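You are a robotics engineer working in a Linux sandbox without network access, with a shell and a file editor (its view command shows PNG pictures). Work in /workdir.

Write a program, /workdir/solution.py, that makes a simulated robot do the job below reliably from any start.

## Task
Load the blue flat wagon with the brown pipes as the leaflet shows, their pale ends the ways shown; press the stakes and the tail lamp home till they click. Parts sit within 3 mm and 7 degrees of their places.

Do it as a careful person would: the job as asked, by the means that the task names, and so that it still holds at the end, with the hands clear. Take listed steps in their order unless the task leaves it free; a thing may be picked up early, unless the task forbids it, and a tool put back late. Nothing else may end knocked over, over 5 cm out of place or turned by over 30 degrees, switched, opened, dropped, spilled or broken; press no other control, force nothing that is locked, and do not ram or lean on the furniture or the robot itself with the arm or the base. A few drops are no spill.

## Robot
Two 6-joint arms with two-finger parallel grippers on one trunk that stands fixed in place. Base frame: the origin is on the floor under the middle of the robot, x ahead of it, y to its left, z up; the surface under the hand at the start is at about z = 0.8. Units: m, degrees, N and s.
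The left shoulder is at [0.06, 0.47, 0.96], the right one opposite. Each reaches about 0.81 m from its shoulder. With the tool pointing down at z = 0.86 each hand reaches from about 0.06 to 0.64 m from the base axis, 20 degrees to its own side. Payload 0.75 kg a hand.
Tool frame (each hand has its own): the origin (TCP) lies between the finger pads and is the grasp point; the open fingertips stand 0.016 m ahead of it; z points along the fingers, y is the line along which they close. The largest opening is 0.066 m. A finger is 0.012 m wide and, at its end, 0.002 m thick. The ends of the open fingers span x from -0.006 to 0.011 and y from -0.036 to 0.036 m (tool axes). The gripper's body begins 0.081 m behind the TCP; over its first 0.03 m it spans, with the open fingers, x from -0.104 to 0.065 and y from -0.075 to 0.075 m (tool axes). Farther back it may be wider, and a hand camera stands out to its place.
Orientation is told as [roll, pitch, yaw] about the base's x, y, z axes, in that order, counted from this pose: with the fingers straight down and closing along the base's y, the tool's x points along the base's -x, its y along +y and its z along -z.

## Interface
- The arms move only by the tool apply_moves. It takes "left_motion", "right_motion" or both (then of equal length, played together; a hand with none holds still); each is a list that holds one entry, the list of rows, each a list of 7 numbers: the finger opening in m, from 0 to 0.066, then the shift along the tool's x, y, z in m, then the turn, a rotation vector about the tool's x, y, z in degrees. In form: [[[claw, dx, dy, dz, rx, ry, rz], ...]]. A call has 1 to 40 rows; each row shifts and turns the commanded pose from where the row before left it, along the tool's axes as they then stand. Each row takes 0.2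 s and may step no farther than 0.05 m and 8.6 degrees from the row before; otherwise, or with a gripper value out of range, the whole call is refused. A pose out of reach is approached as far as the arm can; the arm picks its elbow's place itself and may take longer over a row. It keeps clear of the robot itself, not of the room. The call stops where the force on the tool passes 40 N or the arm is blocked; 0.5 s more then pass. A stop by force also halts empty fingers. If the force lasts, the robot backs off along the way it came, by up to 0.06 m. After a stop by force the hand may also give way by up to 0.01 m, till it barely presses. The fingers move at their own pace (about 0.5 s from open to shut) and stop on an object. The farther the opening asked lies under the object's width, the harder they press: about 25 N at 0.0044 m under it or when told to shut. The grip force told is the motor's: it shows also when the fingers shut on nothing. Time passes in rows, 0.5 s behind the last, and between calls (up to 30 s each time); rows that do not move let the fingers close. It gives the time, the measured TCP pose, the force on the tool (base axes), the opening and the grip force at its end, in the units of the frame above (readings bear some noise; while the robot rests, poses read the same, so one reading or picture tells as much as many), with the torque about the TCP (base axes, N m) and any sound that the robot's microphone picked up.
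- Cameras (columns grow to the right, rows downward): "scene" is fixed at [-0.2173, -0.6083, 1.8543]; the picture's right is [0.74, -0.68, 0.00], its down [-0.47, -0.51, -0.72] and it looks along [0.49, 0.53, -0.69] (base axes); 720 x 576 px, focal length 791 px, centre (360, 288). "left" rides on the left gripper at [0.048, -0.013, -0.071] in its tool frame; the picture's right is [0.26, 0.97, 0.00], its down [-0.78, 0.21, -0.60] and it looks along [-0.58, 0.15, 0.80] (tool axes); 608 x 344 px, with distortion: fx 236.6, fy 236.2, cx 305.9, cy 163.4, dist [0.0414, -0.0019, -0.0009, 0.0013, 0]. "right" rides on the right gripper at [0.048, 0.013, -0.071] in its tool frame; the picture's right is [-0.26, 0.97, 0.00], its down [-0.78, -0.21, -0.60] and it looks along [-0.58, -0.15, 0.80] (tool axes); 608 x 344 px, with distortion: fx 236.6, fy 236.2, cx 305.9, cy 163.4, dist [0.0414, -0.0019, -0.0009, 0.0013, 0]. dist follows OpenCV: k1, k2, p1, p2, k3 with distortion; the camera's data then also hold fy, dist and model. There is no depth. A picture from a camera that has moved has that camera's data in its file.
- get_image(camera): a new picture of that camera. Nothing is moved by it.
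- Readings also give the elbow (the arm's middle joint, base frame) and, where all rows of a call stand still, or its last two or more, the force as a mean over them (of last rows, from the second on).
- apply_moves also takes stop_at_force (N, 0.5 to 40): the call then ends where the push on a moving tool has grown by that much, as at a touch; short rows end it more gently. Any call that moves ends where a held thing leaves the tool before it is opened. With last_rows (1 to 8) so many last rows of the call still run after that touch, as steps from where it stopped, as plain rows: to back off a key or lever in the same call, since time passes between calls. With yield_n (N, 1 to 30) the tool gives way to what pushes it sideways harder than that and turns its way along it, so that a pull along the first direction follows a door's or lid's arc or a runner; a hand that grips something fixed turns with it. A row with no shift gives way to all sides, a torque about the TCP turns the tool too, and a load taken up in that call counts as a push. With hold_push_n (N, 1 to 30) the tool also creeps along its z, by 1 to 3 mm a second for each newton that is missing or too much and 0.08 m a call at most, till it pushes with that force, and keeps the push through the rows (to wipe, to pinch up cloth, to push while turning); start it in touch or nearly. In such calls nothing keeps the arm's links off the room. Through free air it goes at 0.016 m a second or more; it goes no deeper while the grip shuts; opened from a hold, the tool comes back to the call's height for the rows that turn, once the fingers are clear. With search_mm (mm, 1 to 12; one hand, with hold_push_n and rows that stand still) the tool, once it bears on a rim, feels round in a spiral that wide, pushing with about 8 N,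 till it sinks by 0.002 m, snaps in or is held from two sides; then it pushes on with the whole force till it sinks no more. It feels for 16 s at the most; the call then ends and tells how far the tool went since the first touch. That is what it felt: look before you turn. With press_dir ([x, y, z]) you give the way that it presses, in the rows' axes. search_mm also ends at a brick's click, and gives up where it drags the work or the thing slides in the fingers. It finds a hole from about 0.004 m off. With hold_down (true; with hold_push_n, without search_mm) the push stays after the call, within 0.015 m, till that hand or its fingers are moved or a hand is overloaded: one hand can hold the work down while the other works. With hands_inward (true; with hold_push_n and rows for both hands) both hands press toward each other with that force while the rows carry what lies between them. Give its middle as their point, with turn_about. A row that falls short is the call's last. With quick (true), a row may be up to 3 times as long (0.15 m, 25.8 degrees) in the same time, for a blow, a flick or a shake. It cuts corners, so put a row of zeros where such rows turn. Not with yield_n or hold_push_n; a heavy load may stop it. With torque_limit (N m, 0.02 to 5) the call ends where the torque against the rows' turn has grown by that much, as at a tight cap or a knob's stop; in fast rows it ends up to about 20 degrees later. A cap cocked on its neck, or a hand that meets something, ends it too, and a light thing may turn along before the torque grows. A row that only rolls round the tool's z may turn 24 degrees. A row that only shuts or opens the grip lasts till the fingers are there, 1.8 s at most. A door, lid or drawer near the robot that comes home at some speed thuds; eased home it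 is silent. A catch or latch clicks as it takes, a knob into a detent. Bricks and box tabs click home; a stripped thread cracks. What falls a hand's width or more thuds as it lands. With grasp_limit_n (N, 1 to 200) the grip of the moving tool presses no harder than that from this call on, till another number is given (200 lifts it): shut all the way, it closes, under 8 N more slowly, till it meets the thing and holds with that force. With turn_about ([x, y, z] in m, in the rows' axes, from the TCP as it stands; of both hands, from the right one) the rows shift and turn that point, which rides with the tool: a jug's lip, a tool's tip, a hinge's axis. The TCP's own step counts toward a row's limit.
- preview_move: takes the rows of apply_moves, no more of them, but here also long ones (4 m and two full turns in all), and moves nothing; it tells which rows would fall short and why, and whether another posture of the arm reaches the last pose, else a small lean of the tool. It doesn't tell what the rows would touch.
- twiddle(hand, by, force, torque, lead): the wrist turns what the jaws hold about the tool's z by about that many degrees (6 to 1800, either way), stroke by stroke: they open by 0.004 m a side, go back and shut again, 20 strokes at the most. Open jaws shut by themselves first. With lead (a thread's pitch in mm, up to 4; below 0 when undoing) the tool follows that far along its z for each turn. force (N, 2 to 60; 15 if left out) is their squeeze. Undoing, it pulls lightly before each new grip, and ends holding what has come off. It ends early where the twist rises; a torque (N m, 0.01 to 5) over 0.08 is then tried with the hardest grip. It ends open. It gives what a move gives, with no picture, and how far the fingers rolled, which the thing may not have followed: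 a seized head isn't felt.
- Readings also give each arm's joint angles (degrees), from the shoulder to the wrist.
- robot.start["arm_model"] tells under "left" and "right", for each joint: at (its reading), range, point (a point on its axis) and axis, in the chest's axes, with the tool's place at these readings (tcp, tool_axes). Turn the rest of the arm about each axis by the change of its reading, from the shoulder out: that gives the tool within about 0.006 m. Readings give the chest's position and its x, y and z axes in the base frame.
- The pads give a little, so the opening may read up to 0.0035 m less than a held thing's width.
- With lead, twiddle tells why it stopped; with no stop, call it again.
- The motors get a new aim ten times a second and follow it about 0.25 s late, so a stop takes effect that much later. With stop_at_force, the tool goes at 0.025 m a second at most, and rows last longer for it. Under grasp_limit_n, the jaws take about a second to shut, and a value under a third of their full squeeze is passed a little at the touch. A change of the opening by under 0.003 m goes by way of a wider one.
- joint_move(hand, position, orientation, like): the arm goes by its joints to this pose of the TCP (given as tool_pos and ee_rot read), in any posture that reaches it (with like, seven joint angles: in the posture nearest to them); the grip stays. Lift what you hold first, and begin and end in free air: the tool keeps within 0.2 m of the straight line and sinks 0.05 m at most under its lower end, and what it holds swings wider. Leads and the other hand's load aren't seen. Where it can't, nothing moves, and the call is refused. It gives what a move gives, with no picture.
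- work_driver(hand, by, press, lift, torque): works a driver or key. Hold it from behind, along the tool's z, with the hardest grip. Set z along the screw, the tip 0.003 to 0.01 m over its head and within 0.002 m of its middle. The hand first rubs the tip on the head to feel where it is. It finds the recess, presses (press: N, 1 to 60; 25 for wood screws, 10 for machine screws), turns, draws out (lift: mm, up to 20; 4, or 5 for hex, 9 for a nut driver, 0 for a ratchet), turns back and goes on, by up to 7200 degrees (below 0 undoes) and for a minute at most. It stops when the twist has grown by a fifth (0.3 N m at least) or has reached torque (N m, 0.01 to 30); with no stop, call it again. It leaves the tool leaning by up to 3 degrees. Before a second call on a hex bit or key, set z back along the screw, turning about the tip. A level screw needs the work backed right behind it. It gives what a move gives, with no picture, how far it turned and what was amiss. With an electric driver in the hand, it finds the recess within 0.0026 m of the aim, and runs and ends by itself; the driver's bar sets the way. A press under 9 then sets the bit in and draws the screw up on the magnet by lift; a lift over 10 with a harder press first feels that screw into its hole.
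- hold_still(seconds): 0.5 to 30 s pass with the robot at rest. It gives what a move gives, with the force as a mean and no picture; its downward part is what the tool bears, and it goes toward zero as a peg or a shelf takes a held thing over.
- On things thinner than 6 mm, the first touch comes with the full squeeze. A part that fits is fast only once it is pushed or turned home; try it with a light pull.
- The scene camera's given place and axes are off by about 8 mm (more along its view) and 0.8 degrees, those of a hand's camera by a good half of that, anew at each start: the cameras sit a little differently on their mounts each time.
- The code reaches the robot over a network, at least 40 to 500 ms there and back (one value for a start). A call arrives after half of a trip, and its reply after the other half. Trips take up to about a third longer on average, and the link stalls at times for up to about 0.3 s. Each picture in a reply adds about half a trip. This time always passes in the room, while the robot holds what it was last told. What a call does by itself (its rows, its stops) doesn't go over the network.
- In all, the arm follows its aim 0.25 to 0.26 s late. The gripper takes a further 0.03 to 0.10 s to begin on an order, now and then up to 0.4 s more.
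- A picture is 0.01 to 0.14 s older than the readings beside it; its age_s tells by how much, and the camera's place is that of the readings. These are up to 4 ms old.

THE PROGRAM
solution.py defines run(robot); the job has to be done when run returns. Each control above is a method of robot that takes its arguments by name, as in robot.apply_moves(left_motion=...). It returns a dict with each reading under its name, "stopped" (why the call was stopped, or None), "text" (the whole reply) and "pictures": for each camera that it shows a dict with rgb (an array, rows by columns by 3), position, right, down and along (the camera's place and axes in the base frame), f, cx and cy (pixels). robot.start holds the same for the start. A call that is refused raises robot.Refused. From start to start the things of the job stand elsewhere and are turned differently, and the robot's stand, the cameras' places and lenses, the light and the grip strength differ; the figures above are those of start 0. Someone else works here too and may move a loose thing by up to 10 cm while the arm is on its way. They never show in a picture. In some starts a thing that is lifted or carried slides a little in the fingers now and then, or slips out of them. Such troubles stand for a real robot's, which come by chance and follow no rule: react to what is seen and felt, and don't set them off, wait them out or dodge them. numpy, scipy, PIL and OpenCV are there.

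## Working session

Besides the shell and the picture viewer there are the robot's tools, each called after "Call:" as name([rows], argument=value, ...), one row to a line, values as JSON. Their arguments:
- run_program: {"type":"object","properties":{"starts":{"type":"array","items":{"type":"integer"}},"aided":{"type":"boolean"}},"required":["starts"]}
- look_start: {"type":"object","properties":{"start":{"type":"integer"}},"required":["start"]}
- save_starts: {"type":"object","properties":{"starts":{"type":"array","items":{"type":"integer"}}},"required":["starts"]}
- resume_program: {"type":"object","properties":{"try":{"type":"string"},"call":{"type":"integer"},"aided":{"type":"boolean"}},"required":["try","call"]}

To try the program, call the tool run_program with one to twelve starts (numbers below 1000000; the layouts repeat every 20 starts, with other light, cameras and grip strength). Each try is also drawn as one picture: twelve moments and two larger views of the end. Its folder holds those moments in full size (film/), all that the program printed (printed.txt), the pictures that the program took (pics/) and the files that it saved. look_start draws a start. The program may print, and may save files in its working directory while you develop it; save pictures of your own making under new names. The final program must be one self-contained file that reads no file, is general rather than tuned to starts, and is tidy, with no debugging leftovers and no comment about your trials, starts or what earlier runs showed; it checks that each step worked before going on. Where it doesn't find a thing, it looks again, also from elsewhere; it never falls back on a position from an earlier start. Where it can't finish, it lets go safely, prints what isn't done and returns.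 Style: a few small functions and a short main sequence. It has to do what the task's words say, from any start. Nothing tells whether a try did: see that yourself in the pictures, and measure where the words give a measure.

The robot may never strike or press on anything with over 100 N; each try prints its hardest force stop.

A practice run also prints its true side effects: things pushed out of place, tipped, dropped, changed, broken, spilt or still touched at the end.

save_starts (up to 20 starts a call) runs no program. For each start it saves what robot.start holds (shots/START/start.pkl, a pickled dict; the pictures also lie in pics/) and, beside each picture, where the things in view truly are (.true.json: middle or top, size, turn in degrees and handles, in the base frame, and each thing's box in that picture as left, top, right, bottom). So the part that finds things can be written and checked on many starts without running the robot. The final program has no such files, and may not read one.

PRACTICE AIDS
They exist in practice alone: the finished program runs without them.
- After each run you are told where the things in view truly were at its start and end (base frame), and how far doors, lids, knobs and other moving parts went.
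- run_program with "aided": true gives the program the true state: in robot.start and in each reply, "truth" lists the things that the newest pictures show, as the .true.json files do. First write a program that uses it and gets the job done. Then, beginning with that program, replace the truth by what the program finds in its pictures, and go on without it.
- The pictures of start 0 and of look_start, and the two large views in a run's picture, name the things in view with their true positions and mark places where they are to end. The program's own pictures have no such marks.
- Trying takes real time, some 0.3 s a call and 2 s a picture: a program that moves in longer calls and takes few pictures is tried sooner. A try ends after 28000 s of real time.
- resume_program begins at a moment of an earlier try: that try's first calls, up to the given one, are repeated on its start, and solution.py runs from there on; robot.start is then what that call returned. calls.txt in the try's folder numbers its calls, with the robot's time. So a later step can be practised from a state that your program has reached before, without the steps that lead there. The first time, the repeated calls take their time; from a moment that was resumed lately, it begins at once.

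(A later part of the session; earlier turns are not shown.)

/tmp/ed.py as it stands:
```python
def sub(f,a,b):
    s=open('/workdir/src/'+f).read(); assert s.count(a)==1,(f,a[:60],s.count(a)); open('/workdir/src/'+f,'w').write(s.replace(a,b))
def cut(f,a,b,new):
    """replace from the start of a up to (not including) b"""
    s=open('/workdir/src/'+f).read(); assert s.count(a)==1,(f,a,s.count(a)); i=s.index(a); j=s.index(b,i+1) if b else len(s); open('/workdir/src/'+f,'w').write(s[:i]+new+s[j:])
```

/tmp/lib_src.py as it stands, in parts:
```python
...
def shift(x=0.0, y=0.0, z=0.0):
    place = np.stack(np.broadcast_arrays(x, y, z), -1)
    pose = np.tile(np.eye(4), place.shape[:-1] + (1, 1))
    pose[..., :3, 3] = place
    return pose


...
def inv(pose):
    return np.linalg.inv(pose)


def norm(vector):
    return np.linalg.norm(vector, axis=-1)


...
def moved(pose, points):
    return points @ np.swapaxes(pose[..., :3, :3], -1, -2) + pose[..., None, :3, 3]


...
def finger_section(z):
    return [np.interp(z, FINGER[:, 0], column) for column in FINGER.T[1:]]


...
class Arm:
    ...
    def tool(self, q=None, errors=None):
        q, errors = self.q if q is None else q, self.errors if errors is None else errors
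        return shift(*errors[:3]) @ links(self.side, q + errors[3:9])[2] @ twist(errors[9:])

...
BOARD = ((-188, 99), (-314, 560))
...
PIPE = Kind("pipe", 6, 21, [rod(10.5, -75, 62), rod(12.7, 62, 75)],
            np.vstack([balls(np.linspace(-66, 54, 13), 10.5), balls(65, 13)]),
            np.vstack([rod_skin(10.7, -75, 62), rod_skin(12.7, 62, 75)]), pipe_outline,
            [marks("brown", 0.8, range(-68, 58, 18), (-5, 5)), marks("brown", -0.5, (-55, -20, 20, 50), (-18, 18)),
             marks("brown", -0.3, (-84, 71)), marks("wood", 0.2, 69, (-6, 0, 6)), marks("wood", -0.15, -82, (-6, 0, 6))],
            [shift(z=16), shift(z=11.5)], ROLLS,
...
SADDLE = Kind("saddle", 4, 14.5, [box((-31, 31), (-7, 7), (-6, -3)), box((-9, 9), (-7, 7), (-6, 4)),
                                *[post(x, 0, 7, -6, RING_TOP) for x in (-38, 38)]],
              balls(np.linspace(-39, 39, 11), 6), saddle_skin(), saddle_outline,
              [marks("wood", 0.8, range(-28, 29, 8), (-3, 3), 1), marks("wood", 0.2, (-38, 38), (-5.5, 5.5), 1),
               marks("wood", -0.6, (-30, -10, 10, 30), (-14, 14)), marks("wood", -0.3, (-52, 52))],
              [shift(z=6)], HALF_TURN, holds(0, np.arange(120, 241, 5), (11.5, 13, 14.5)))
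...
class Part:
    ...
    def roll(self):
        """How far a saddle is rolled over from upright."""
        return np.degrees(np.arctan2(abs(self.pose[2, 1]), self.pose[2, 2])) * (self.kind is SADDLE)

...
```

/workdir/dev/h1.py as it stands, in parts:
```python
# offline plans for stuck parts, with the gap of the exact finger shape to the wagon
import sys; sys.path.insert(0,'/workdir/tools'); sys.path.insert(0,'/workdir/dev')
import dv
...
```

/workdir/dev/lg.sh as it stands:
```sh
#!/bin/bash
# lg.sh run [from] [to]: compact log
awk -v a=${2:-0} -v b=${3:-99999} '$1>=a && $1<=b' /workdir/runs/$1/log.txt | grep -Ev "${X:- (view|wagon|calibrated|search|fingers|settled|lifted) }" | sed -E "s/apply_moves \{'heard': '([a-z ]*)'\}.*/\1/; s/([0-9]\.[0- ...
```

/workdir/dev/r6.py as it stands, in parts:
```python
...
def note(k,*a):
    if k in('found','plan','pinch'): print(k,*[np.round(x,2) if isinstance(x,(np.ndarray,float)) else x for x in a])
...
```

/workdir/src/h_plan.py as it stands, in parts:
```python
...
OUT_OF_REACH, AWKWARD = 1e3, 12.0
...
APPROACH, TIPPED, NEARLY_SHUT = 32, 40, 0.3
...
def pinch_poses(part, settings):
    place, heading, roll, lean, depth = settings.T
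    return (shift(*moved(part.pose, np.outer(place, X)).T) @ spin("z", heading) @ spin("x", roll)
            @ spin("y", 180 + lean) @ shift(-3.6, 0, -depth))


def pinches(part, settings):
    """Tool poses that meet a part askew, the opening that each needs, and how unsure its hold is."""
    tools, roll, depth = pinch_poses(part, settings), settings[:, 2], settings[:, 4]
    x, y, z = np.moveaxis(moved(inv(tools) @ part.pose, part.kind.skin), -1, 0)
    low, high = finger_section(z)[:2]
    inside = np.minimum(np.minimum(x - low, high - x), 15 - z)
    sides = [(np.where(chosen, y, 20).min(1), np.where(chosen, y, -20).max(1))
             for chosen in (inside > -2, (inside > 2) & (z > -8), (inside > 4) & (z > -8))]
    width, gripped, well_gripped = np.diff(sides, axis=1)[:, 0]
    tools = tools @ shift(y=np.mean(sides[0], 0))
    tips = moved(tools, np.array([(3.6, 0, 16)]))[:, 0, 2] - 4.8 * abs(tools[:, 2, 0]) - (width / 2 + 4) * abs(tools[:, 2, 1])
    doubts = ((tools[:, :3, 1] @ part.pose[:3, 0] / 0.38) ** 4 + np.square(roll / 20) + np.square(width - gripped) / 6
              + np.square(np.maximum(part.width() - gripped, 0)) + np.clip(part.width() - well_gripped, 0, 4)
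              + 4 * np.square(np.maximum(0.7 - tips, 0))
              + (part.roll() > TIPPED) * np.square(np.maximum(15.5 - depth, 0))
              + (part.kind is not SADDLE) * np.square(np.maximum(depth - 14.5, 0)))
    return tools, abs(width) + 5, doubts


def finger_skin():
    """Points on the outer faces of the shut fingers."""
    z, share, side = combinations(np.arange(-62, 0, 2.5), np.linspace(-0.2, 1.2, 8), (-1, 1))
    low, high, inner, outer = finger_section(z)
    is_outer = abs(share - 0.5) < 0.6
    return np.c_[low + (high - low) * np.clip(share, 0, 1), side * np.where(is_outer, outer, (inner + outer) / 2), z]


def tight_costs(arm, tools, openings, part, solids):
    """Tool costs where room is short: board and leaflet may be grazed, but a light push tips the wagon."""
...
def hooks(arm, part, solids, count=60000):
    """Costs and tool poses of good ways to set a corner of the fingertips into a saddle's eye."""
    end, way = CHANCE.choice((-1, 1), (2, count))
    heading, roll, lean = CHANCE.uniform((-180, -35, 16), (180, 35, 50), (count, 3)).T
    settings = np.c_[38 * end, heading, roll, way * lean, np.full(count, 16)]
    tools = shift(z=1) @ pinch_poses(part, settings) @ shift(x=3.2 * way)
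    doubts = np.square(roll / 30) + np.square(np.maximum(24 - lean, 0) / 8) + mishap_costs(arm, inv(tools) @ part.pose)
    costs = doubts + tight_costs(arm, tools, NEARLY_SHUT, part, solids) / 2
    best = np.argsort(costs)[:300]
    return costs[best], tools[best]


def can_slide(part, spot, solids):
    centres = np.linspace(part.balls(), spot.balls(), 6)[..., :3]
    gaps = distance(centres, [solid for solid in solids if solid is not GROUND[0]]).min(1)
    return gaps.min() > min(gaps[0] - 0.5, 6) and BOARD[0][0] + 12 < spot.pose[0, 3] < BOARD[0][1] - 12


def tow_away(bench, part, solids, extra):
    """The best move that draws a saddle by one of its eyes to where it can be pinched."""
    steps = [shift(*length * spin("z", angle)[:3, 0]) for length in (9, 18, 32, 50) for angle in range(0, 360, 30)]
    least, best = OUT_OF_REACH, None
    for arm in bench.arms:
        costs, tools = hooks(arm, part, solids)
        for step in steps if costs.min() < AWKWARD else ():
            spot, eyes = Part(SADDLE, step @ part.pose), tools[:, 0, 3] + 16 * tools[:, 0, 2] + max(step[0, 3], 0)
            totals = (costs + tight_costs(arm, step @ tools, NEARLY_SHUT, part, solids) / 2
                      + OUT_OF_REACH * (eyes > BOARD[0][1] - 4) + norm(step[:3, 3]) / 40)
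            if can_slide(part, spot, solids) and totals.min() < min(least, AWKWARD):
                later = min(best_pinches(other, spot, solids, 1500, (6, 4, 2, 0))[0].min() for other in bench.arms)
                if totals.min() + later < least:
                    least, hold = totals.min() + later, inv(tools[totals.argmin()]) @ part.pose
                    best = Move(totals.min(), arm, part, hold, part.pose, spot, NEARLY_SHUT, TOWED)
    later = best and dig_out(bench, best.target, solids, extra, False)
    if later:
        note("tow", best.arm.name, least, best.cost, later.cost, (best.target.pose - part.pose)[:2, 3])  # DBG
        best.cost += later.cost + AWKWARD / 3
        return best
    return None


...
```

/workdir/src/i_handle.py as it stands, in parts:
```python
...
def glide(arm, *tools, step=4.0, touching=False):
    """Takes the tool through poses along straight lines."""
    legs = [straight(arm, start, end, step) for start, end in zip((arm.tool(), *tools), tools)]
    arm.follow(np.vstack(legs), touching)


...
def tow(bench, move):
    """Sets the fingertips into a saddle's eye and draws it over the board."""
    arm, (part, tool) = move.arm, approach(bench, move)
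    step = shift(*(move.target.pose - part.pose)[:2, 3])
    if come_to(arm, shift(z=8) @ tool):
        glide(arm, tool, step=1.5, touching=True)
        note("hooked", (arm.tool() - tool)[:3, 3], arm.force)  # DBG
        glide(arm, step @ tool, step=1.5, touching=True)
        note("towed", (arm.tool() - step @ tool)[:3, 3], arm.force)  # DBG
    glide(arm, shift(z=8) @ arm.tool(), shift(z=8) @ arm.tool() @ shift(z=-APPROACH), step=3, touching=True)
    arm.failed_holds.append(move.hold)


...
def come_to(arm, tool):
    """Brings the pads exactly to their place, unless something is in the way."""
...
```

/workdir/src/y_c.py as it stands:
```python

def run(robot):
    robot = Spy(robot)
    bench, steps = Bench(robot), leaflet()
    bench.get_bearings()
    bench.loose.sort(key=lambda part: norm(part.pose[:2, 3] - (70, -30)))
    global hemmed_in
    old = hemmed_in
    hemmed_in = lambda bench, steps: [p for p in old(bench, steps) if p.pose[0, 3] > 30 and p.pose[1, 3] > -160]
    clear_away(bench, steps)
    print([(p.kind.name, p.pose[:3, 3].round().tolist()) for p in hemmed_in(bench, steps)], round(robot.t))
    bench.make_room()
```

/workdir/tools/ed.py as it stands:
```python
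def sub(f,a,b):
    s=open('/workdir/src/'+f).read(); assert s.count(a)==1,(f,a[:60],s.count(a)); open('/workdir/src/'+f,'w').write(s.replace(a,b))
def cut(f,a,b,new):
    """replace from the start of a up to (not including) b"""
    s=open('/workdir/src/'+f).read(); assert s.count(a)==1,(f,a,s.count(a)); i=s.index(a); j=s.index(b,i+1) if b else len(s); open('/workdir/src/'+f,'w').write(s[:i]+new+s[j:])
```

Call:
run_program(starts=[160,173,176,153])

```text
start 160: the program ran to its end; ended at 631 s after 163 calls; force stops 0; side effects: none; picture: runs/038_start160/film.png
truly, at the start (base frame, m): brown pipe middle [0.33, -0.13, 0.83], turned -90.0 degrees; brown pipe middle [0.377, -0.13, 0.83], turned -90.0 degrees; wooden saddle middle [0.568, 0.113, 0.82], turned 28.0 degrees; wooden saddle middle [0.349, 0.04, 0.82], turned -85.0 degrees; brown pipe middle [0.424, -0.13, 0.83], turned -90.0 degrees; brown pipe middle [0.471, -0.13, 0.83], turned -90.0 degrees; wooden saddle middle [0.544, 0.012, 0.82], turned 2.0 degrees; wooden saddle middle [0.396, -0.017, 0.82], turned 89.0 degrees; brown pipe middle [0.518, -0.13, 0.83], turned -90.0 degrees; brown pipe middle [0.565, -0.13, 0.83], turned -90.0 degrees; yellow stake middle [0.35, 0.325, 0.854], turned -90.0 degrees; yellow stake middle [0.35, 0.279, 0.854], turned -90.0 degrees; yellow stake middle [0.35, 0.233, 0.854], turned -90.0 degrees; yellow stake middle [0.35, 0.187, 0.854], turned -90.0 degrees; red tail lamp middle [0.361, 0.438, 0.826], turned 168.0 degrees; blue flat wagon middle [0.492, 0.096, 0.855], turned -90.0 degrees
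truly, at the end (base frame, m): brown pipe middle [0.328, -0.128, 0.83], turned -90.0 degrees; brown pipe middle [0.375, -0.128, 0.83], turned -90.0 degrees; wooden saddle middle [0.337, 0.113, 0.82], turned 30.0 degrees; wooden saddle middle [0.347, 0.042, 0.82], turned -85.0 degrees; brown pipe middle [0.422, -0.128, 0.83], turned -90.0 degrees; brown pipe middle [0.469, -0.128, 0.83], turned -90.0 degrees; wooden saddle middle [0.394, -0.015, 0.82], turned 89.0 degrees; brown pipe middle [0.516, -0.128, 0.83], turned -90.0 degrees; brown pipe middle [0.563, -0.128, 0.83], turned -90.0 degrees; leaflet middle [0.491, 0.448, 0.947], turned -90.0 degrees; pipe loading board middle [0.445, 0.222, 0.831], turned -90.0 degrees; blue flat wagon first wheelset middle [0.489, 0.163, 0.837], turned to 3.1 degrees (shut 0.0, open 360.0); blue flat wagon middle [0.49, 0.098, 0.855], turned -89.0 degrees
truly, parts that move: blue flat wagon second wheelset turns from 0 (shut) to 360 (open) degrees: 0 at the start, 0 to 5.6 on the way, 5.6 at the end; blue flat wagon first wheelset turns from 0 (shut) to 360 (open) degrees: -0 at the start, -0 to 3.1 on the way, 3.1 at the end; signal arm turns from 0 (shut) to 45 (open) degrees: -0 at the start, -0 to -0 on the way, -0 at the end; signal lever turns from 0 (shut) to 45 (open) degrees: -0 at the start, -0 to -0 on the way, -0 at the end
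[] 618

start 173: the program ran to its end; ended at 240 s after 78 calls; force stops 0; side effects: none; picture: runs/038_start173/film.png
truly, at the start (base frame, m): brown pipe middle [0.38, -0.13, 0.83], turned -90.0 degrees; brown pipe middle [0.427, -0.13, 0.83], turned -90.0 degrees; wooden saddle middle [0.453, 0.143, 0.82], turned 67.0 degrees; wooden saddle middle [0.414, 0.08, 0.82], turned -90.0 degrees; brown pipe middle [0.474, -0.13, 0.83], turned -90.0 degrees; brown pipe middle [0.521, -0.13, 0.83], turned -90.0 degrees; wooden saddle middle [0.39, 0.017, 0.82], turned 99.0 degrees; wooden saddle middle [0.414, -0.016, 0.82], turned -90.0 degrees; brown pipe middle [0.635, 0.044, 0.825], turned 74.0 degrees; brown pipe middle [0.629, -0.153, 0.825], turned -35.0 degrees; yellow stake middle [0.4, 0.325, 0.854], turned -90.0 degrees; yellow stake middle [0.4, 0.279, 0.854], turned -90.0 degrees; yellow stake middle [0.4, 0.233, 0.854], turned -90.0 degrees; yellow stake middle [0.4, 0.187, 0.854], turned -90.0 degrees; red tail lamp middle [0.409, 0.423, 0.826], turned -15.0 degrees; blue flat wagon middle [0.542, 0.096, 0.855], turned -90.0 degrees
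truly, at the end (base frame, m): brown pipe middle [0.38, -0.13, 0.83], turned -90.0 degrees; brown pipe middle [0.427, -0.13, 0.83], turned -90.0 degrees; wooden saddle middle [0.453, 0.143, 0.82], turned 67.0 degrees; wooden saddle middle [0.414, 0.08, 0.82], turned -90.0 degrees; brown pipe middle [0.474, -0.13, 0.83], turned -90.0 degrees; brown pipe middle [0.521, -0.13, 0.83], turned -90.0 degrees; wooden saddle middle [0.39, 0.017, 0.82], turned 99.0 degrees; wooden saddle middle [0.414, -0.016, 0.82], turned -90.0 degrees; brown pipe middle [0.385, 0.516, 0.826], turned -100.0 degrees; brown pipe middle [0.629, -0.153, 0.825], turned -35.0 degrees; yellow stake middle [0.4, 0.187, 0.854], turned -90.0 degrees; red tail lamp middle [0.409, 0.423, 0.826], turned -15.0 degrees; leaflet middle [0.543, 0.446, 0.947], turned -90.0 degrees; pipe loading board middle [0.497, 0.22, 0.831], turned -90.0 degrees
truly, parts that move: blue flat wagon second wheelset turns from 0 (shut) to 360 (open) degrees: 0 at the start, 0 to 0 on the way, 0 at the end; signal arm turns from 0 (shut) to 45 (open) degrees: -0 at the start, -0 to -0 on the way, -0 at the end; green locomotive second wheelset turns from 0 (shut) to 360 (open) degrees: -0 at the start, -0 to -0 on the way, -0 at the end
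[] 227

start 176: the program ran to its end; ended at 304 s after 104 calls; force stops 0; side effects: none; picture: runs/038_start176/film.png
truly, at the start (base frame, m): brown pipe middle [0.28, -0.13, 0.83], turned -90.0 degrees; brown pipe middle [0.327, -0.13, 0.83], turned -90.0 degrees; wooden saddle middle [0.354, 0.154, 0.82], turned 44.0 degrees; wooden saddle middle [0.281, 0.069, 0.82], turned 80.0 degrees; brown pipe middle [0.374, -0.13, 0.83], turned -90.0 degrees; brown pipe middle [0.421, -0.13, 0.83], turned -90.0 degrees; wooden saddle middle [0.507, 0.104, 0.82], turned -161.0 degrees; wooden saddle middle [0.304, 0.022, 0.82], turned -97.0 degrees; brown pipe middle [0.468, -0.13, 0.83], turned -90.0 degrees; brown pipe middle [0.515, -0.13, 0.83], turned -90.0 degrees; yellow stake middle [0.3, 0.325, 0.854], turned -90.0 degrees; yellow stake middle [0.3, 0.279, 0.854], turned -90.0 degrees; yellow stake middle [0.3, 0.233, 0.854], turned -90.0 degrees; yellow stake middle [0.3, 0.187, 0.854], turned -90.0 degrees; red tail lamp middle [0.282, 0.43, 0.826], turned 48.0 degrees; blue flat wagon middle [0.442, 0.096, 0.855], turned -90.0 degrees
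truly, at the end (base frame, m): brown pipe middle [0.28, -0.13, 0.83], turned -90.0 degrees; brown pipe middle [0.327, -0.13, 0.83], turned -90.0 degrees; wooden saddle middle [0.354, 0.154, 0.82], turned 44.0 degrees; wooden saddle middle [0.281, 0.069, 0.82], turned 80.0 degrees; brown pipe middle [0.374, -0.13, 0.83], turned -90.0 degrees; brown pipe middle [0.421, -0.13, 0.83], turned -90.0 degrees; wooden saddle middle [0.304, 0.122, 0.82], turned -130.0 degrees; wooden saddle middle [0.304, 0.022, 0.82], turned -97.0 degrees; brown pipe middle [0.468, -0.13, 0.83], turned -90.0 degrees; brown pipe middle [0.515, -0.13, 0.83], turned -90.0 degrees; yellow stake middle [0.3, 0.325, 0.854], turned -90.0 degrees; yellow stake middle [0.3, 0.279, 0.854], turned -90.0 degrees; yellow stake middle [0.3, 0.233, 0.854], turned -90.0 degrees; yellow stake middle [0.3, 0.187, 0.854], turned -90.0 degrees; red tail lamp middle [0.282, 0.43, 0.826], turned 48.0 degrees; leaflet middle [0.443, 0.446, 0.947], turned -90.0 degrees
truly, parts that move: signal arm turns from 0 (shut) to 45 (open) degrees: -0 at the start, -0 to -0 on the way, -0 at the end; green locomotive second wheelset turns from 0 (shut) to 360 (open) degrees: -0 at the start, -0 to -0 on the way, -0 at the end
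Setback: the saddle could only be drawn aside.
[] 292

start 153: the program ran to its end; ended at 278 s after 82 calls; force stops 0; side effects: none; picture: runs/038_start153/film.png
truly, at the start (base frame, m): brown pipe middle [0.38, -0.13, 0.83], turned -90.0 degrees; brown pipe middle [0.427, -0.13, 0.83], turned -90.0 degrees; wooden saddle middle [0.453, 0.143, 0.82], turned 67.0 degrees; wooden saddle middle [0.414, 0.08, 0.82], turned -90.0 degrees; brown pipe middle [0.474, -0.13, 0.83], turned -90.0 degrees; brown pipe middle [0.521, -0.13, 0.83], turned -90.0 degrees; wooden saddle middle [0.39, 0.017, 0.82], turned 99.0 degrees; wooden saddle middle [0.414, -0.016, 0.82], turned -90.0 degrees; brown pipe middle [0.635, 0.044, 0.825], turned 74.0 degrees; brown pipe middle [0.629, -0.153, 0.825], turned -35.0 degrees; yellow stake middle [0.4, 0.325, 0.854], turned -90.0 degrees; yellow stake middle [0.4, 0.279, 0.854], turned -90.0 degrees; yellow stake middle [0.4, 0.233, 0.854], turned -90.0 degrees; yellow stake middle [0.4, 0.187, 0.854], turned -90.0 degrees; red tail lamp middle [0.409, 0.423, 0.826], turned -15.0 degrees; blue flat wagon middle [0.542, 0.096, 0.855], turned -90.0 degrees
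truly, at the end (base frame, m): brown pipe middle [0.38, -0.13, 0.83], turned -90.0 degrees; brown pipe middle [0.427, -0.13, 0.83], turned -90.0 degrees; wooden saddle middle [0.453, 0.143, 0.82], turned 67.0 degrees; wooden saddle middle [0.414, 0.08, 0.82], turned -90.0 degrees; brown pipe middle [0.474, -0.13, 0.83], turned -90.0 degrees; brown pipe middle [0.521, -0.13, 0.83], turned -90.0 degrees; wooden saddle middle [0.39, 0.017, 0.82], turned 99.0 degrees; wooden saddle middle [0.414, -0.016, 0.82], turned -90.0 degrees; brown pipe middle [0.658, 0.034, 0.812], turned 86.0 degrees; brown pipe middle [0.629, -0.153, 0.825], turned -35.0 degrees; yellow stake middle [0.4, 0.325, 0.854], turned -90.0 degrees; yellow stake middle [0.4, 0.279, 0.854], turned -90.0 degrees; yellow stake middle [0.4, 0.233, 0.854], turned -90.0 degrees; yellow stake middle [0.4, 0.187, 0.854], turned -90.0 degrees; red tail lamp middle [0.409, 0.423, 0.826], turned -15.0 degrees; leaflet middle [0.543, 0.446, 0.947], turned -90.0 degrees
truly, parts that move: signal arm turns from 0 (shut) to 45 (open) degrees: -0 at the start, -0 to -0 on the way, -0 at the end; green locomotive second wheelset turns from 0 (shut) to 360 (open) degrees: -0 at the start, -0 to -0 on the way, -0 at the end
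Setback: the left arm was stopped (stopped in row 3 (left hand): the held thing left the tool; the commanded pose is now the measured one).
[('pipe', [113.0, -62.0, 6.0])] 248
```

```bash
cd /workdir; for s in 160 173 176 153; do echo == $s; X=" (view|wagon|calibrated|search|fingers|settled|lifted|inhand|local|lower|spot|route|first|way|inspect|propped) " W=125 dev/lg.sh 038_start$s 57 | grep -Ev " (pinch|found (stake|lamp))"; done
```

```text
== 160
60 before saddle [-.09 -.24 .02] .64 1
63 came 1 [-.37 .34 .85] [-.37 .34 .85]
64 hooked [1.4 -.84 3.68] [5.1 -3.2 5.8]
65 towed [-5.66 -26.57 14.85] [16.2 -17.6 .9]
78 rolls [143.95 27.29 18.05 134.92] [.67 .4 .36 .65]
78 found saddle [76.91 40.81 4.85] [-.41 .91 0] .1 .91 .67 1
78 tow right 22.58 8.71 14.32 [7.79 -4.5]
78 plan saddle right towed 31.03 False [-41.49 2.43 8.54] [52.29 -83.01 5.8] [60.09 -87.51 5.8] [-.52 .71 -.47]
81 before saddle [-1.86 1.93 .13] .7 1
85 came 1 [.45 .2 .25] [.45 .2 .25]
86 hooked [1.75 .65 4.57] [-3.8 -3.9 2.6]
87 towed [-4.89 6.71 5.27] [-9.8 -4.4 2.5]
90 tow left 14.96 8.13 7.17 [0 32]
90 plan saddle left towed 23.3 False [-37.66 -.76 9.54] [76.91 40.81 4.85] [76.91 72.81 4.85] [-.91 .41 .07]
93 before saddle [-.15 -.17 -.04] .64 1
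98 came 3 [-.19 -1.35 -.09] [-.19 -1.35 -.09]
99 hooked [.84 -.57 4.29] [.3 .4 3.6]
100 towed [-.96 -6.44 4.61] [7.3 -6 1.4]
103 tow right 19.77 8.84 11.2 [7.79 -4.5]
103 plan saddle right towed 28.04 False [-40.89 2.87 8.55] [57.69 -83.23 5.07] [65.49 -87.73 5.07] [.4 -.8 .46]
108 before saddle [-.73 2.25 .19] .67 .85
112 came 1 [.22 .84 -.03] [.22 .84 -.03]
113 hooked [1.31 .77 4.73] [-4.1 -4.6 2]
114 towed [-4.35 7.03 5.12] [-7.8 -4.2 4.5]
117 tow left 11.77 6.12 5.74 [4.5 7.79]
117 plan saddle left askew 14.95 False [-40.42 .84 7.73] [77.06 75.02 5.32] [-156 20 6] [-.09 -.99 .11]
125 before saddle [2.16 -8.33 1.24] .73 1
132 came 3 [-.87 -1.08 .04] [-1.26 -.88 -.06]
133 gripped 13.4 [-.34 -1.22 -.27] [-8.7 5.4 .2]
141 tow right 14.95 7.44 9.04 [15.59 9]
141 plan saddle right askew 23.3 False [-42.35 -.39 7.31] [61.32 -84.57 4.91] [-100 48 6] [.2 -.97 .15]
147 before saddle [-.62 3.4 .15] .69 .8
151 came 1 [.09 .62 -.39] [.09 .62 -.39]
152 gripped 13.4 [.08 .59 .1] [-7.7 -6.1 .4]
== 173
62 before pipe [-.21 .18 .55] .69 1
66 came 1 [-.7 -.14 -.84] [-.7 -.14 -.84]
67 gripped 26.3 [.33 .24 -2.17] [-.7 2.2 3.5]
== 176
62 before saddle [-.12 .02 .35] .7 .98
66 came 1 [-.64 .6 -.29] [-.64 .6 -.29]
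67 gripped 14.9 [1.15 -.64 .49] [-4.1 2.9 .4]
71 SETBACK the saddle could only be drawn aside
80 rolls [141.78 41.49 33.16 135.49] [.66 .45 .42 .65]
80 found saddle [80.93 31.94 6.01] [-.54 .84 -0] .24 .92 .66 1
80 plan saddle left askew 8.92 False [-39.37 -.21 8.39] [80.93 31.94 6.01] [-142 20 6] [.19 -.98 .04]
87 before saddle [.13 .02 -.3] .68 1
91 came 1 [.06 .33 -.75] [.06 .33 -.75]
92 gripped 14.2 [-.64 -1.29 1.15] [-6.8 4.8 1.1]
== 153
62 before pipe [.51 .15 .63] .67 1
67 came 2 [-.06 -.77 -.36] [-.06 -.77 -.36]
68 reply apply_moves {'stopped': 'stopped in row 3 (left hand): the held thing left the tool; the commanded pose is now the m
72 SETBACK the left arm was stopped (stopped in row 3 (left hand): the held thing left the tool; the commanded pose is now th
81 found pipe [113.42 -61.56 5.84] [.08 1 -.02] 0 .96 .59 .96
81 plan pipe left plain 1001.14 True [0 0 0] [113.42 -61.56 5.84] [-19 0 120.8] [-0 1 -0]
```

```bash
cd /workdir; cat > /tmp/e.py <<'E'
import sys; sys.path.insert(0,'/workdir/tools')
from ed import *
cut('h_plan.py','def pinches(','def finger_skin(','''def pinches(part, settings):
    """Tool poses that meet a part askew, the opening that each needs, and how unsure its hold is."""
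    tools, (place, _, roll, _, depth) = pinch_poses(part, settings), settings.T
    x, y, z = np.moveaxis(moved(inv(tools) @ part.pose, part.kind.skin), -1, 0)
    low, high = finger_section(z)[:2]
    inside = np.minimum(np.minimum(x - low, high - x), 15 - z)
    sides = [(np.where(chosen, y, 20).min(1), np.where(chosen, y, -20).max(1))
             for chosen in (inside > -2, (inside > 2) & (z > -8), (inside > 4) & (z > -8))]
    width, gripped, well_gripped = np.diff(sides, axis=1)[:, 0]
    brushing = np.clip(7 * tools[:, 2, 1], -2.8, 2.8) * (part.kind is PIPE)  # the lower finger may roll a pipe aside
    tools = tools @ shift(y=np.mean(sides[0], 0) + brushing)
    tips = moved(tools, np.array([(3.6, 0, 16)]))[:, 0, 2] - 4.8 * abs(tools[:, 2, 0]) - (width / 2 + 4) * abs(tools[:, 2, 1])
    skew = tools[:, :3, 1] @ part.pose[:3, 0]
    shortfalls = [part.width() - gripped, 2 * (0.7 - tips), (part.roll() > TIPPED) * (15.5 - depth),
                  (part.kind is not SADDLE) * (depth - 14.5), (abs(place) - 69) / 2, (part.kind is PIPE) * abs(skew) / 0.1]
    doubts = ((skew / 0.38) ** 4 + np.square(roll / 20) + np.square(width - gripped) / 6
              + np.clip(part.width() - well_gripped, 0, 4) + np.square(np.maximum(shortfalls, 0)).sum(0))
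    return tools, abs(width) + 5, doubts


''')
sub('h_plan.py','tools = shift(z=1) @ pinch_poses','tools = shift(z=5) @ pinch_poses')
cut('h_plan.py','''            totals = (costs + tight''','''                later = min(best_pin''','''            on_the_way = [tight_costs(arm, between @ tools, NEARLY_SHUT, part, solids) for between in np.linspace(np.eye(4), step, 5)[1:]]
            totals = costs + np.max(on_the_way, 0) / 2 + OUT_OF_REACH * (eyes > BOARD[0][1] - 4) + norm(step[:3, 3]) / 40
            if can_slide(part, spot, solids) and totals.min() < min(least, AWKWARD):
''')
sub('h_plan.py','between @ tools, NEARLY_SHUT, part, solids) for between in','via @ tools, NEARLY_SHUT, part, solids) for via in')
cut('i_handle.py','''    if come_to(arm, shift(z=8) @ tool):''','''    arm.failed_holds.append(move.hold)''','''    if come_to(arm, shift(z=5) @ tool):
        glide(arm, shift(z=-2.5) @ tool, step=1.5, touching=True)
        note("hooked", (arm.tool() - tool)[:3, 3], arm.force)  # DBG
        resting = shift(z=(arm.tool() - tool)[2, 3] - 0.6) @ tool
        glide(arm, resting, step @ resting, step=1.5, touching=True)
        note("towed", (arm.tool() - step @ tool)[:3, 3], arm.force)  # DBG
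    glide(arm, shift(z=8) @ arm.tool(), shift(z=8) @ arm.tool() @ shift(z=-APPROACH), step=3, touching=True)
''')
E
python /tmp/e.py; ./build.sh y_c.py; (python dev/h1.py 13 13 13 16 > /tmp/a.txt 2>&1 & python dev/h1.py 0 > /tmp/b.txt 2>&1; wait); cat /tmp/a.txt /tmp/b.txt | cut -c1-170
```

```text
2049 ../solution.py
11s 13 pipe [ 93. -52.] left askew cost 21.7 gap 0.9 at z -38 palm 0.7 pads [70.8  0.6  8.1] y [ 0.19 -0.88  0.43] op 31 to [-170.  420.]
11s 13 pipe [ 93. -52.] left askew cost 21.5 gap 0.9 at z -38 palm 0.4 pads [71.2  0.5  7.6] y [ 0.2  -0.88  0.43] op 31 to [-170.  420.]
12s 13 pipe [ 93. -52.] left askew cost 22.0 gap 0.7 at z -38 palm 0.2 pads [71.7  0.7  7.7] y [ 0.2  -0.88  0.43] op 31 to [-170.  420.]
   tow left [17.1  8.4  8.5] [  9.   -15.59]
45s 16 saddle [65. 10.] left towed cost 20.9 gap -0.8 at z -20 palm 12.9 pads [-37.   -2.7  13.2] y [ 0.59 -0.75 -0.31] op 0 to [74. -6.]
   tow left [11.4  5.3  5.5] [ 0. 50.]
39s 0 saddle [76. 17.] left towed cost 14.9 gap 4.7 at z -30 palm 20.2 pads [-37.6  -0.7  13.5] y [-0.8   0.6   0.08] op 0 to [76. 67.]
   tow right [14.2  8.   7.4] [  9.   -15.59]
60s 0 saddle [ 52. -84.] right towed cost 19.4 gap 0.4 at z -6 palm 47.9 pads [-41.3   2.5  12.6] y [-0.55  0.69 -0.47] op 0 to [  61. -100.]
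```

Call:
run_program(starts=[193,213,233,196,180])

```text
start 193: the program ran to its end; ended at 324 s after 105 calls; force stops 0; side effects: none; picture: runs/039_start193/film.png
truly, at the start (base frame, m): brown pipe middle [0.38, -0.13, 0.83], turned -90.0 degrees; brown pipe middle [0.427, -0.13, 0.83], turned -90.0 degrees; wooden saddle middle [0.453, 0.143, 0.82], turned 67.0 degrees; wooden saddle middle [0.414, 0.08, 0.82], turned -90.0 degrees; brown pipe middle [0.474, -0.13, 0.83], turned -90.0 degrees; brown pipe middle [0.521, -0.13, 0.83], turned -90.0 degrees; wooden saddle middle [0.39, 0.017, 0.82], turned 99.0 degrees; wooden saddle middle [0.414, -0.016, 0.82], turned -90.0 degrees; brown pipe middle [0.635, 0.044, 0.825], turned 74.0 degrees; brown pipe middle [0.629, -0.153, 0.825], turned -35.0 degrees; yellow stake middle [0.4, 0.325, 0.854], turned -90.0 degrees; yellow stake middle [0.4, 0.279, 0.854], turned -90.0 degrees; yellow stake middle [0.4, 0.233, 0.854], turned -90.0 degrees; yellow stake middle [0.4, 0.187, 0.854], turned -90.0 degrees; red tail lamp middle [0.409, 0.423, 0.826], turned -15.0 degrees; blue flat wagon middle [0.542, 0.096, 0.855], turned -90.0 degrees
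truly, at the end (base frame, m): brown pipe middle [0.38, -0.13, 0.83], turned -90.0 degrees; brown pipe middle [0.427, -0.13, 0.83], turned -90.0 degrees; wooden saddle middle [0.453, 0.143, 0.82], turned 67.0 degrees; wooden saddle middle [0.414, 0.08, 0.82], turned -90.0 degrees; brown pipe middle [0.474, -0.13, 0.83], turned -90.0 degrees; brown pipe middle [0.521, -0.13, 0.83], turned -90.0 degrees; wooden saddle middle [0.39, 0.017, 0.82], turned 99.0 degrees; wooden saddle middle [0.414, -0.016, 0.82], turned -90.0 degrees; brown pipe middle [0.688, 0.026, 0.812], turned 94.0 degrees; brown pipe middle [0.629, -0.153, 0.825], turned -35.0 degrees; yellow stake middle [0.4, 0.325, 0.854], turned -90.0 degrees; yellow stake middle [0.4, 0.279, 0.854], turned -90.0 degrees; yellow stake middle [0.4, 0.233, 0.854], turned -90.0 degrees; red tail lamp middle [0.409, 0.423, 0.826], turned -15.0 degrees; leaflet middle [0.543, 0.446, 0.947], turned -90.0 degrees; pipe loading board middle [0.497, 0.22, 0.831], turned -90.0 degrees
truly, parts that move: blue flat wagon second wheelset turns from 0 (shut) to 360 (open) degrees: 0 at the start, 0 to 0 on the way, 0 at the end; signal arm turns from 0 (shut) to 45 (open) degrees: -0 at the start, -0 to -0 on the way, -0 at the end; green locomotive second wheelset turns from 0 (shut) to 360 (open) degrees: -0 at the start, -0 to -0 on the way, -0 at the end
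Setback: the fingers did not get the pipe.
Setback: the fingers did not get the pipe.
[('pipe', [142.0, -68.0, 8.0])] 305

start 213: the program ran to its end; ended at 860 s after 283 calls; force stops 0; side effects: none; picture: runs/039_start213/film.png
truly, at the start (base frame, m): brown pipe middle [0.38, -0.13, 0.83], turned -90.0 degrees; brown pipe middle [0.427, -0.13, 0.83], turned -90.0 degrees; wooden saddle middle [0.453, 0.143, 0.82], turned 67.0 degrees; wooden saddle middle [0.414, 0.08, 0.82], turned -90.0 degrees; brown pipe middle [0.474, -0.13, 0.83], turned -90.0 degrees; brown pipe middle [0.521, -0.13, 0.83], turned -90.0 degrees; wooden saddle middle [0.39, 0.017, 0.82], turned 99.0 degrees; wooden saddle middle [0.414, -0.016, 0.82], turned -90.0 degrees; brown pipe middle [0.635, 0.044, 0.825], turned 74.0 degrees; brown pipe middle [0.629, -0.153, 0.825], turned -35.0 degrees; yellow stake middle [0.4, 0.325, 0.854], turned -90.0 degrees; yellow stake middle [0.4, 0.279, 0.854], turned -90.0 degrees; yellow stake middle [0.4, 0.233, 0.854], turned -90.0 degrees; yellow stake middle [0.4, 0.187, 0.854], turned -90.0 degrees; red tail lamp middle [0.409, 0.423, 0.826], turned -15.0 degrees; blue flat wagon middle [0.542, 0.096, 0.855], turned -90.0 degrees
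truly, at the end (base frame, m): brown pipe middle [0.38, -0.13, 0.83], turned -90.0 degrees; brown pipe middle [0.427, -0.13, 0.83], turned -90.0 degrees; wooden saddle middle [0.453, 0.143, 0.82], turned 67.0 degrees; wooden saddle middle [0.414, 0.08, 0.82], turned -90.0 degrees; brown pipe middle [0.474, -0.13, 0.83], turned -90.0 degrees; brown pipe middle [0.521, -0.13, 0.83], turned -90.0 degrees; wooden saddle middle [0.39, 0.017, 0.82], turned 99.0 degrees; wooden saddle middle [0.414, -0.016, 0.82], turned -90.0 degrees; brown pipe middle [0.672, 0.028, 0.812], turned 89.0 degrees; brown pipe middle [0.629, -0.153, 0.825], turned -35.0 degrees; yellow stake middle [0.4, 0.325, 0.854], turned -90.0 degrees; yellow stake middle [0.4, 0.279, 0.854], turned -90.0 degrees; yellow stake middle [0.4, 0.233, 0.854], turned -90.0 degrees; yellow stake middle [0.4, 0.187, 0.854], turned -90.0 degrees; red tail lamp middle [0.409, 0.423, 0.826], turned -15.0 degrees; leaflet middle [0.54, 0.447, 0.947], turned -91.0 degrees
truly, parts that move: signal arm turns from 0 (shut) to 45 (open) degrees: -0 at the start, -0 to -0 on the way, -0 at the end; blue flat wagon second wheelset turns from 0 (shut) to 360 (open) degrees: 0 at the start, 0 to 0 on the way, 0 at the end; green locomotive second wheelset turns from 0 (shut) to 360 (open) degrees: -0 at the start, -0 to -0 on the way, -0 at the end
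Setback: the fingers did not get the pipe.
Setback: the fingers did not get the pipe.
Setback: the fingers did not get the pipe.
Setback: the fingers did not get the pipe.
Setback: the fingers did not get the pipe.
Setback: the fingers did not get the pipe.
Setback: the fingers did not get the pipe.
Setback: the fingers did not get the pipe.
Setback: the fingers did not get the pipe.
Setback: the fingers did not get the pipe.
[('pipe', [126.0, -63.0, 7.0])] 839

start 233: the program ran to its end; ended at 247 s after 82 calls; force stops 0; side effects: none; picture: runs/039_start233/film.png
truly, at the start (base frame, m): brown pipe middle [0.38, -0.13, 0.83], turned -90.0 degrees; brown pipe middle [0.427, -0.13, 0.83], turned -90.0 degrees; wooden saddle middle [0.453, 0.143, 0.82], turned 67.0 degrees; wooden saddle middle [0.414, 0.08, 0.82], turned -90.0 degrees; brown pipe middle [0.474, -0.13, 0.83], turned -90.0 degrees; brown pipe middle [0.521, -0.13, 0.83], turned -90.0 degrees; wooden saddle middle [0.39, 0.017, 0.82], turned 99.0 degrees; wooden saddle middle [0.414, -0.016, 0.82], turned -90.0 degrees; brown pipe middle [0.635, 0.044, 0.825], turned 74.0 degrees; brown pipe middle [0.629, -0.153, 0.825], turned -35.0 degrees; yellow stake middle [0.4, 0.325, 0.854], turned -90.0 degrees; yellow stake middle [0.4, 0.279, 0.854], turned -90.0 degrees; yellow stake middle [0.4, 0.233, 0.854], turned -90.0 degrees; yellow stake middle [0.4, 0.187, 0.854], turned -90.0 degrees; red tail lamp middle [0.409, 0.423, 0.826], turned -15.0 degrees; blue flat wagon middle [0.542, 0.096, 0.855], turned -90.0 degrees
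truly, at the end (base frame, m): brown pipe middle [0.38, -0.13, 0.83], turned -90.0 degrees; brown pipe middle [0.427, -0.13, 0.83], turned -90.0 degrees; wooden saddle middle [0.453, 0.143, 0.82], turned 67.0 degrees; wooden saddle middle [0.414, 0.08, 0.82], turned -90.0 degrees; brown pipe middle [0.474, -0.13, 0.83], turned -90.0 degrees; brown pipe middle [0.521, -0.13, 0.83], turned -90.0 degrees; wooden saddle middle [0.39, 0.017, 0.82], turned 99.0 degrees; wooden saddle middle [0.414, -0.016, 0.82], turned -90.0 degrees; brown pipe middle [0.684, 0.032, 0.812], turned 85.0 degrees; brown pipe middle [0.629, -0.153, 0.825], turned -35.0 degrees; yellow stake middle [0.4, 0.325, 0.854], turned -90.0 degrees; yellow stake middle [0.4, 0.279, 0.854], turned -90.0 degrees; yellow stake middle [0.4, 0.233, 0.854], turned -90.0 degrees; yellow stake middle [0.4, 0.187, 0.854], turned -90.0 degrees; red tail lamp middle [0.409, 0.423, 0.826], turned -15.0 degrees; leaflet middle [0.543, 0.446, 0.947], turned -90.0 degrees
truly, parts that move: blue flat wagon second wheelset turns from 0 (shut) to 360 (open) degrees: 0 at the start, 0 to 0 on the way, 0 at the end; signal arm turns from 0 (shut) to 45 (open) degrees: -0 at the start, -0 to -0 on the way, -0 at the end; green locomotive second wheelset turns from 0 (shut) to 360 (open) degrees: -0 at the start, -0 to -0 on the way, -0 at the end; blue flat wagon first wheelset turns from 0 (shut) to 360 (open) degrees: -1 at the start, -1 to -1 on the way, -1 at the end
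Setback: the fingers did not get the pipe.
[('pipe', [135.0, -60.0, 10.0])] 228

start 196: the program ran to its end; ended at 279 s after 93 calls; force stops 0; side effects: none; picture: runs/039_start196/film.png
truly, at the start (base frame, m): brown pipe middle [0.28, -0.13, 0.83], turned -90.0 degrees; brown pipe middle [0.327, -0.13, 0.83], turned -90.0 degrees; wooden saddle middle [0.354, 0.154, 0.82], turned 44.0 degrees; wooden saddle middle [0.281, 0.069, 0.82], turned 80.0 degrees; brown pipe middle [0.374, -0.13, 0.83], turned -90.0 degrees; brown pipe middle [0.421, -0.13, 0.83], turned -90.0 degrees; wooden saddle middle [0.304, 0.022, 0.82], turned -97.0 degrees; brown pipe middle [0.468, -0.13, 0.83], turned -90.0 degrees; brown pipe middle [0.515, -0.13, 0.83], turned -90.0 degrees; yellow stake middle [0.3, 0.325, 0.854], turned -90.0 degrees; yellow stake middle [0.3, 0.279, 0.854], turned -90.0 degrees; yellow stake middle [0.3, 0.233, 0.854], turned -90.0 degrees; yellow stake middle [0.3, 0.187, 0.854], turned -90.0 degrees; red tail lamp middle [0.282, 0.43, 0.826], turned 48.0 degrees; blue flat wagon first wheelset middle [0.442, 0.161, 0.837], turned to -0.0 degrees (shut 0.0, open 360.0); blue flat wagon middle [0.442, 0.096, 0.855], turned -90.0 degrees
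truly, at the end (base frame, m): brown pipe middle [0.28, -0.13, 0.83], turned -90.0 degrees; brown pipe middle [0.327, -0.13, 0.83], turned -90.0 degrees; wooden saddle middle [0.354, 0.154, 0.82], turned 44.0 degrees; wooden saddle middle [0.281, 0.069, 0.82], turned 80.0 degrees; brown pipe middle [0.374, -0.13, 0.83], turned -90.0 degrees; brown pipe middle [0.421, -0.13, 0.83], turned -90.0 degrees; wooden saddle middle [0.286, 0.143, 0.82], turned -150.0 degrees; wooden saddle middle [0.304, 0.022, 0.82], turned -97.0 degrees; brown pipe middle [0.468, -0.13, 0.83], turned -90.0 degrees; brown pipe middle [0.515, -0.13, 0.83], turned -90.0 degrees; yellow stake middle [0.3, 0.325, 0.854], turned -90.0 degrees; yellow stake middle [0.3, 0.279, 0.854], turned -90.0 degrees; yellow stake middle [0.3, 0.233, 0.854], turned -90.0 degrees; yellow stake middle [0.3, 0.187, 0.854], turned -90.0 degrees; red tail lamp middle [0.282, 0.43, 0.826], turned 48.0 degrees; leaflet middle [0.443, 0.446, 0.947], turned -90.0 degrees
truly, parts that move: blue flat wagon first wheelset turns from 0 (shut) to 360 (open) degrees: -0 at the start, -0 to -0 on the way, -0 at the end; blue flat wagon second wheelset turns from 0 (shut) to 360 (open) degrees: 0 at the start, -2.5 to 0.8 on the way, -1.1 at the end; signal arm turns from 0 (shut) to 45 (open) degrees: -0 at the start, -0 to -0 on the way, -0 at the end
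[] 269

start 180: the program ran to its end; ended at 1054 s after 262 calls; force stops 0; side effects: none; picture: runs/039_start180/film.png
truly, at the start (base frame, m): brown pipe middle [0.33, -0.13, 0.83], turned -90.0 degrees; brown pipe middle [0.377, -0.13, 0.83], turned -90.0 degrees; wooden saddle middle [0.568, 0.113, 0.82], turned 28.0 degrees; wooden saddle middle [0.349, 0.04, 0.82], turned -85.0 degrees; brown pipe middle [0.424, -0.13, 0.83], turned -90.0 degrees; brown pipe middle [0.471, -0.13, 0.83], turned -90.0 degrees; wooden saddle middle [0.544, 0.012, 0.82], turned 2.0 degrees; wooden saddle middle [0.396, -0.017, 0.82], turned 89.0 degrees; brown pipe middle [0.518, -0.13, 0.83], turned -90.0 degrees; brown pipe middle [0.565, -0.13, 0.83], turned -90.0 degrees; yellow stake middle [0.35, 0.325, 0.854], turned -90.0 degrees; yellow stake middle [0.35, 0.279, 0.854], turned -90.0 degrees; yellow stake middle [0.35, 0.233, 0.854], turned -90.0 degrees; yellow stake middle [0.35, 0.187, 0.854], turned -90.0 degrees; red tail lamp middle [0.361, 0.438, 0.826], turned 168.0 degrees; blue flat wagon middle [0.492, 0.096, 0.855], turned -90.0 degrees
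truly, at the end (base frame, m): brown pipe middle [0.33, -0.13, 0.83], turned -90.0 degrees; brown pipe middle [0.377, -0.13, 0.83], turned -90.0 degrees; wooden saddle middle [0.334, 0.116, 0.82], turned 31.0 degrees; wooden saddle middle [0.349, 0.04, 0.82], turned -85.0 degrees; brown pipe middle [0.424, -0.13, 0.83], turned -90.0 degrees; brown pipe middle [0.471, -0.13, 0.83], turned -90.0 degrees; wooden saddle middle [0.393, 0.144, 0.82], turned -62.0 degrees; wooden saddle middle [0.396, -0.017, 0.82], turned 89.0 degrees; brown pipe middle [0.518, -0.13, 0.83], turned -90.0 degrees; brown pipe middle [0.584, -0.132, 0.827], turned -67.0 degrees; yellow stake middle [0.35, 0.325, 0.854], turned -90.0 degrees; yellow stake middle [0.35, 0.279, 0.854], turned -90.0 degrees; yellow stake middle [0.35, 0.233, 0.854], turned -90.0 degrees; yellow stake middle [0.35, 0.187, 0.854], turned -90.0 degrees; red tail lamp middle [0.361, 0.438, 0.826], turned 168.0 degrees; leaflet middle [0.493, 0.446, 0.947], turned -90.0 degrees
truly, parts that move: blue flat wagon second wheelset turns from 0 (shut) to 360 (open) degrees: 0 at the start, 0 to 1.9 on the way, 1.9 at the end; blue flat wagon first wheelset turns from 0 (shut) to 360 (open) degrees: -0 at the start, -0 to -0 on the way, -0 at the end; signal arm turns from 0 (shut) to 45 (open) degrees: -0 at the start, -0 to -0 on the way, -0 at the end; signal lever turns from 0 (shut) to 45 (open) degrees: -0 at the start, -0 to -0 on the way, -0 at the end
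Setback: the fingers did not get the saddle.
Setback: the saddle is not where it was.
Setback: the saddle is not where it was.
[] 1040
```

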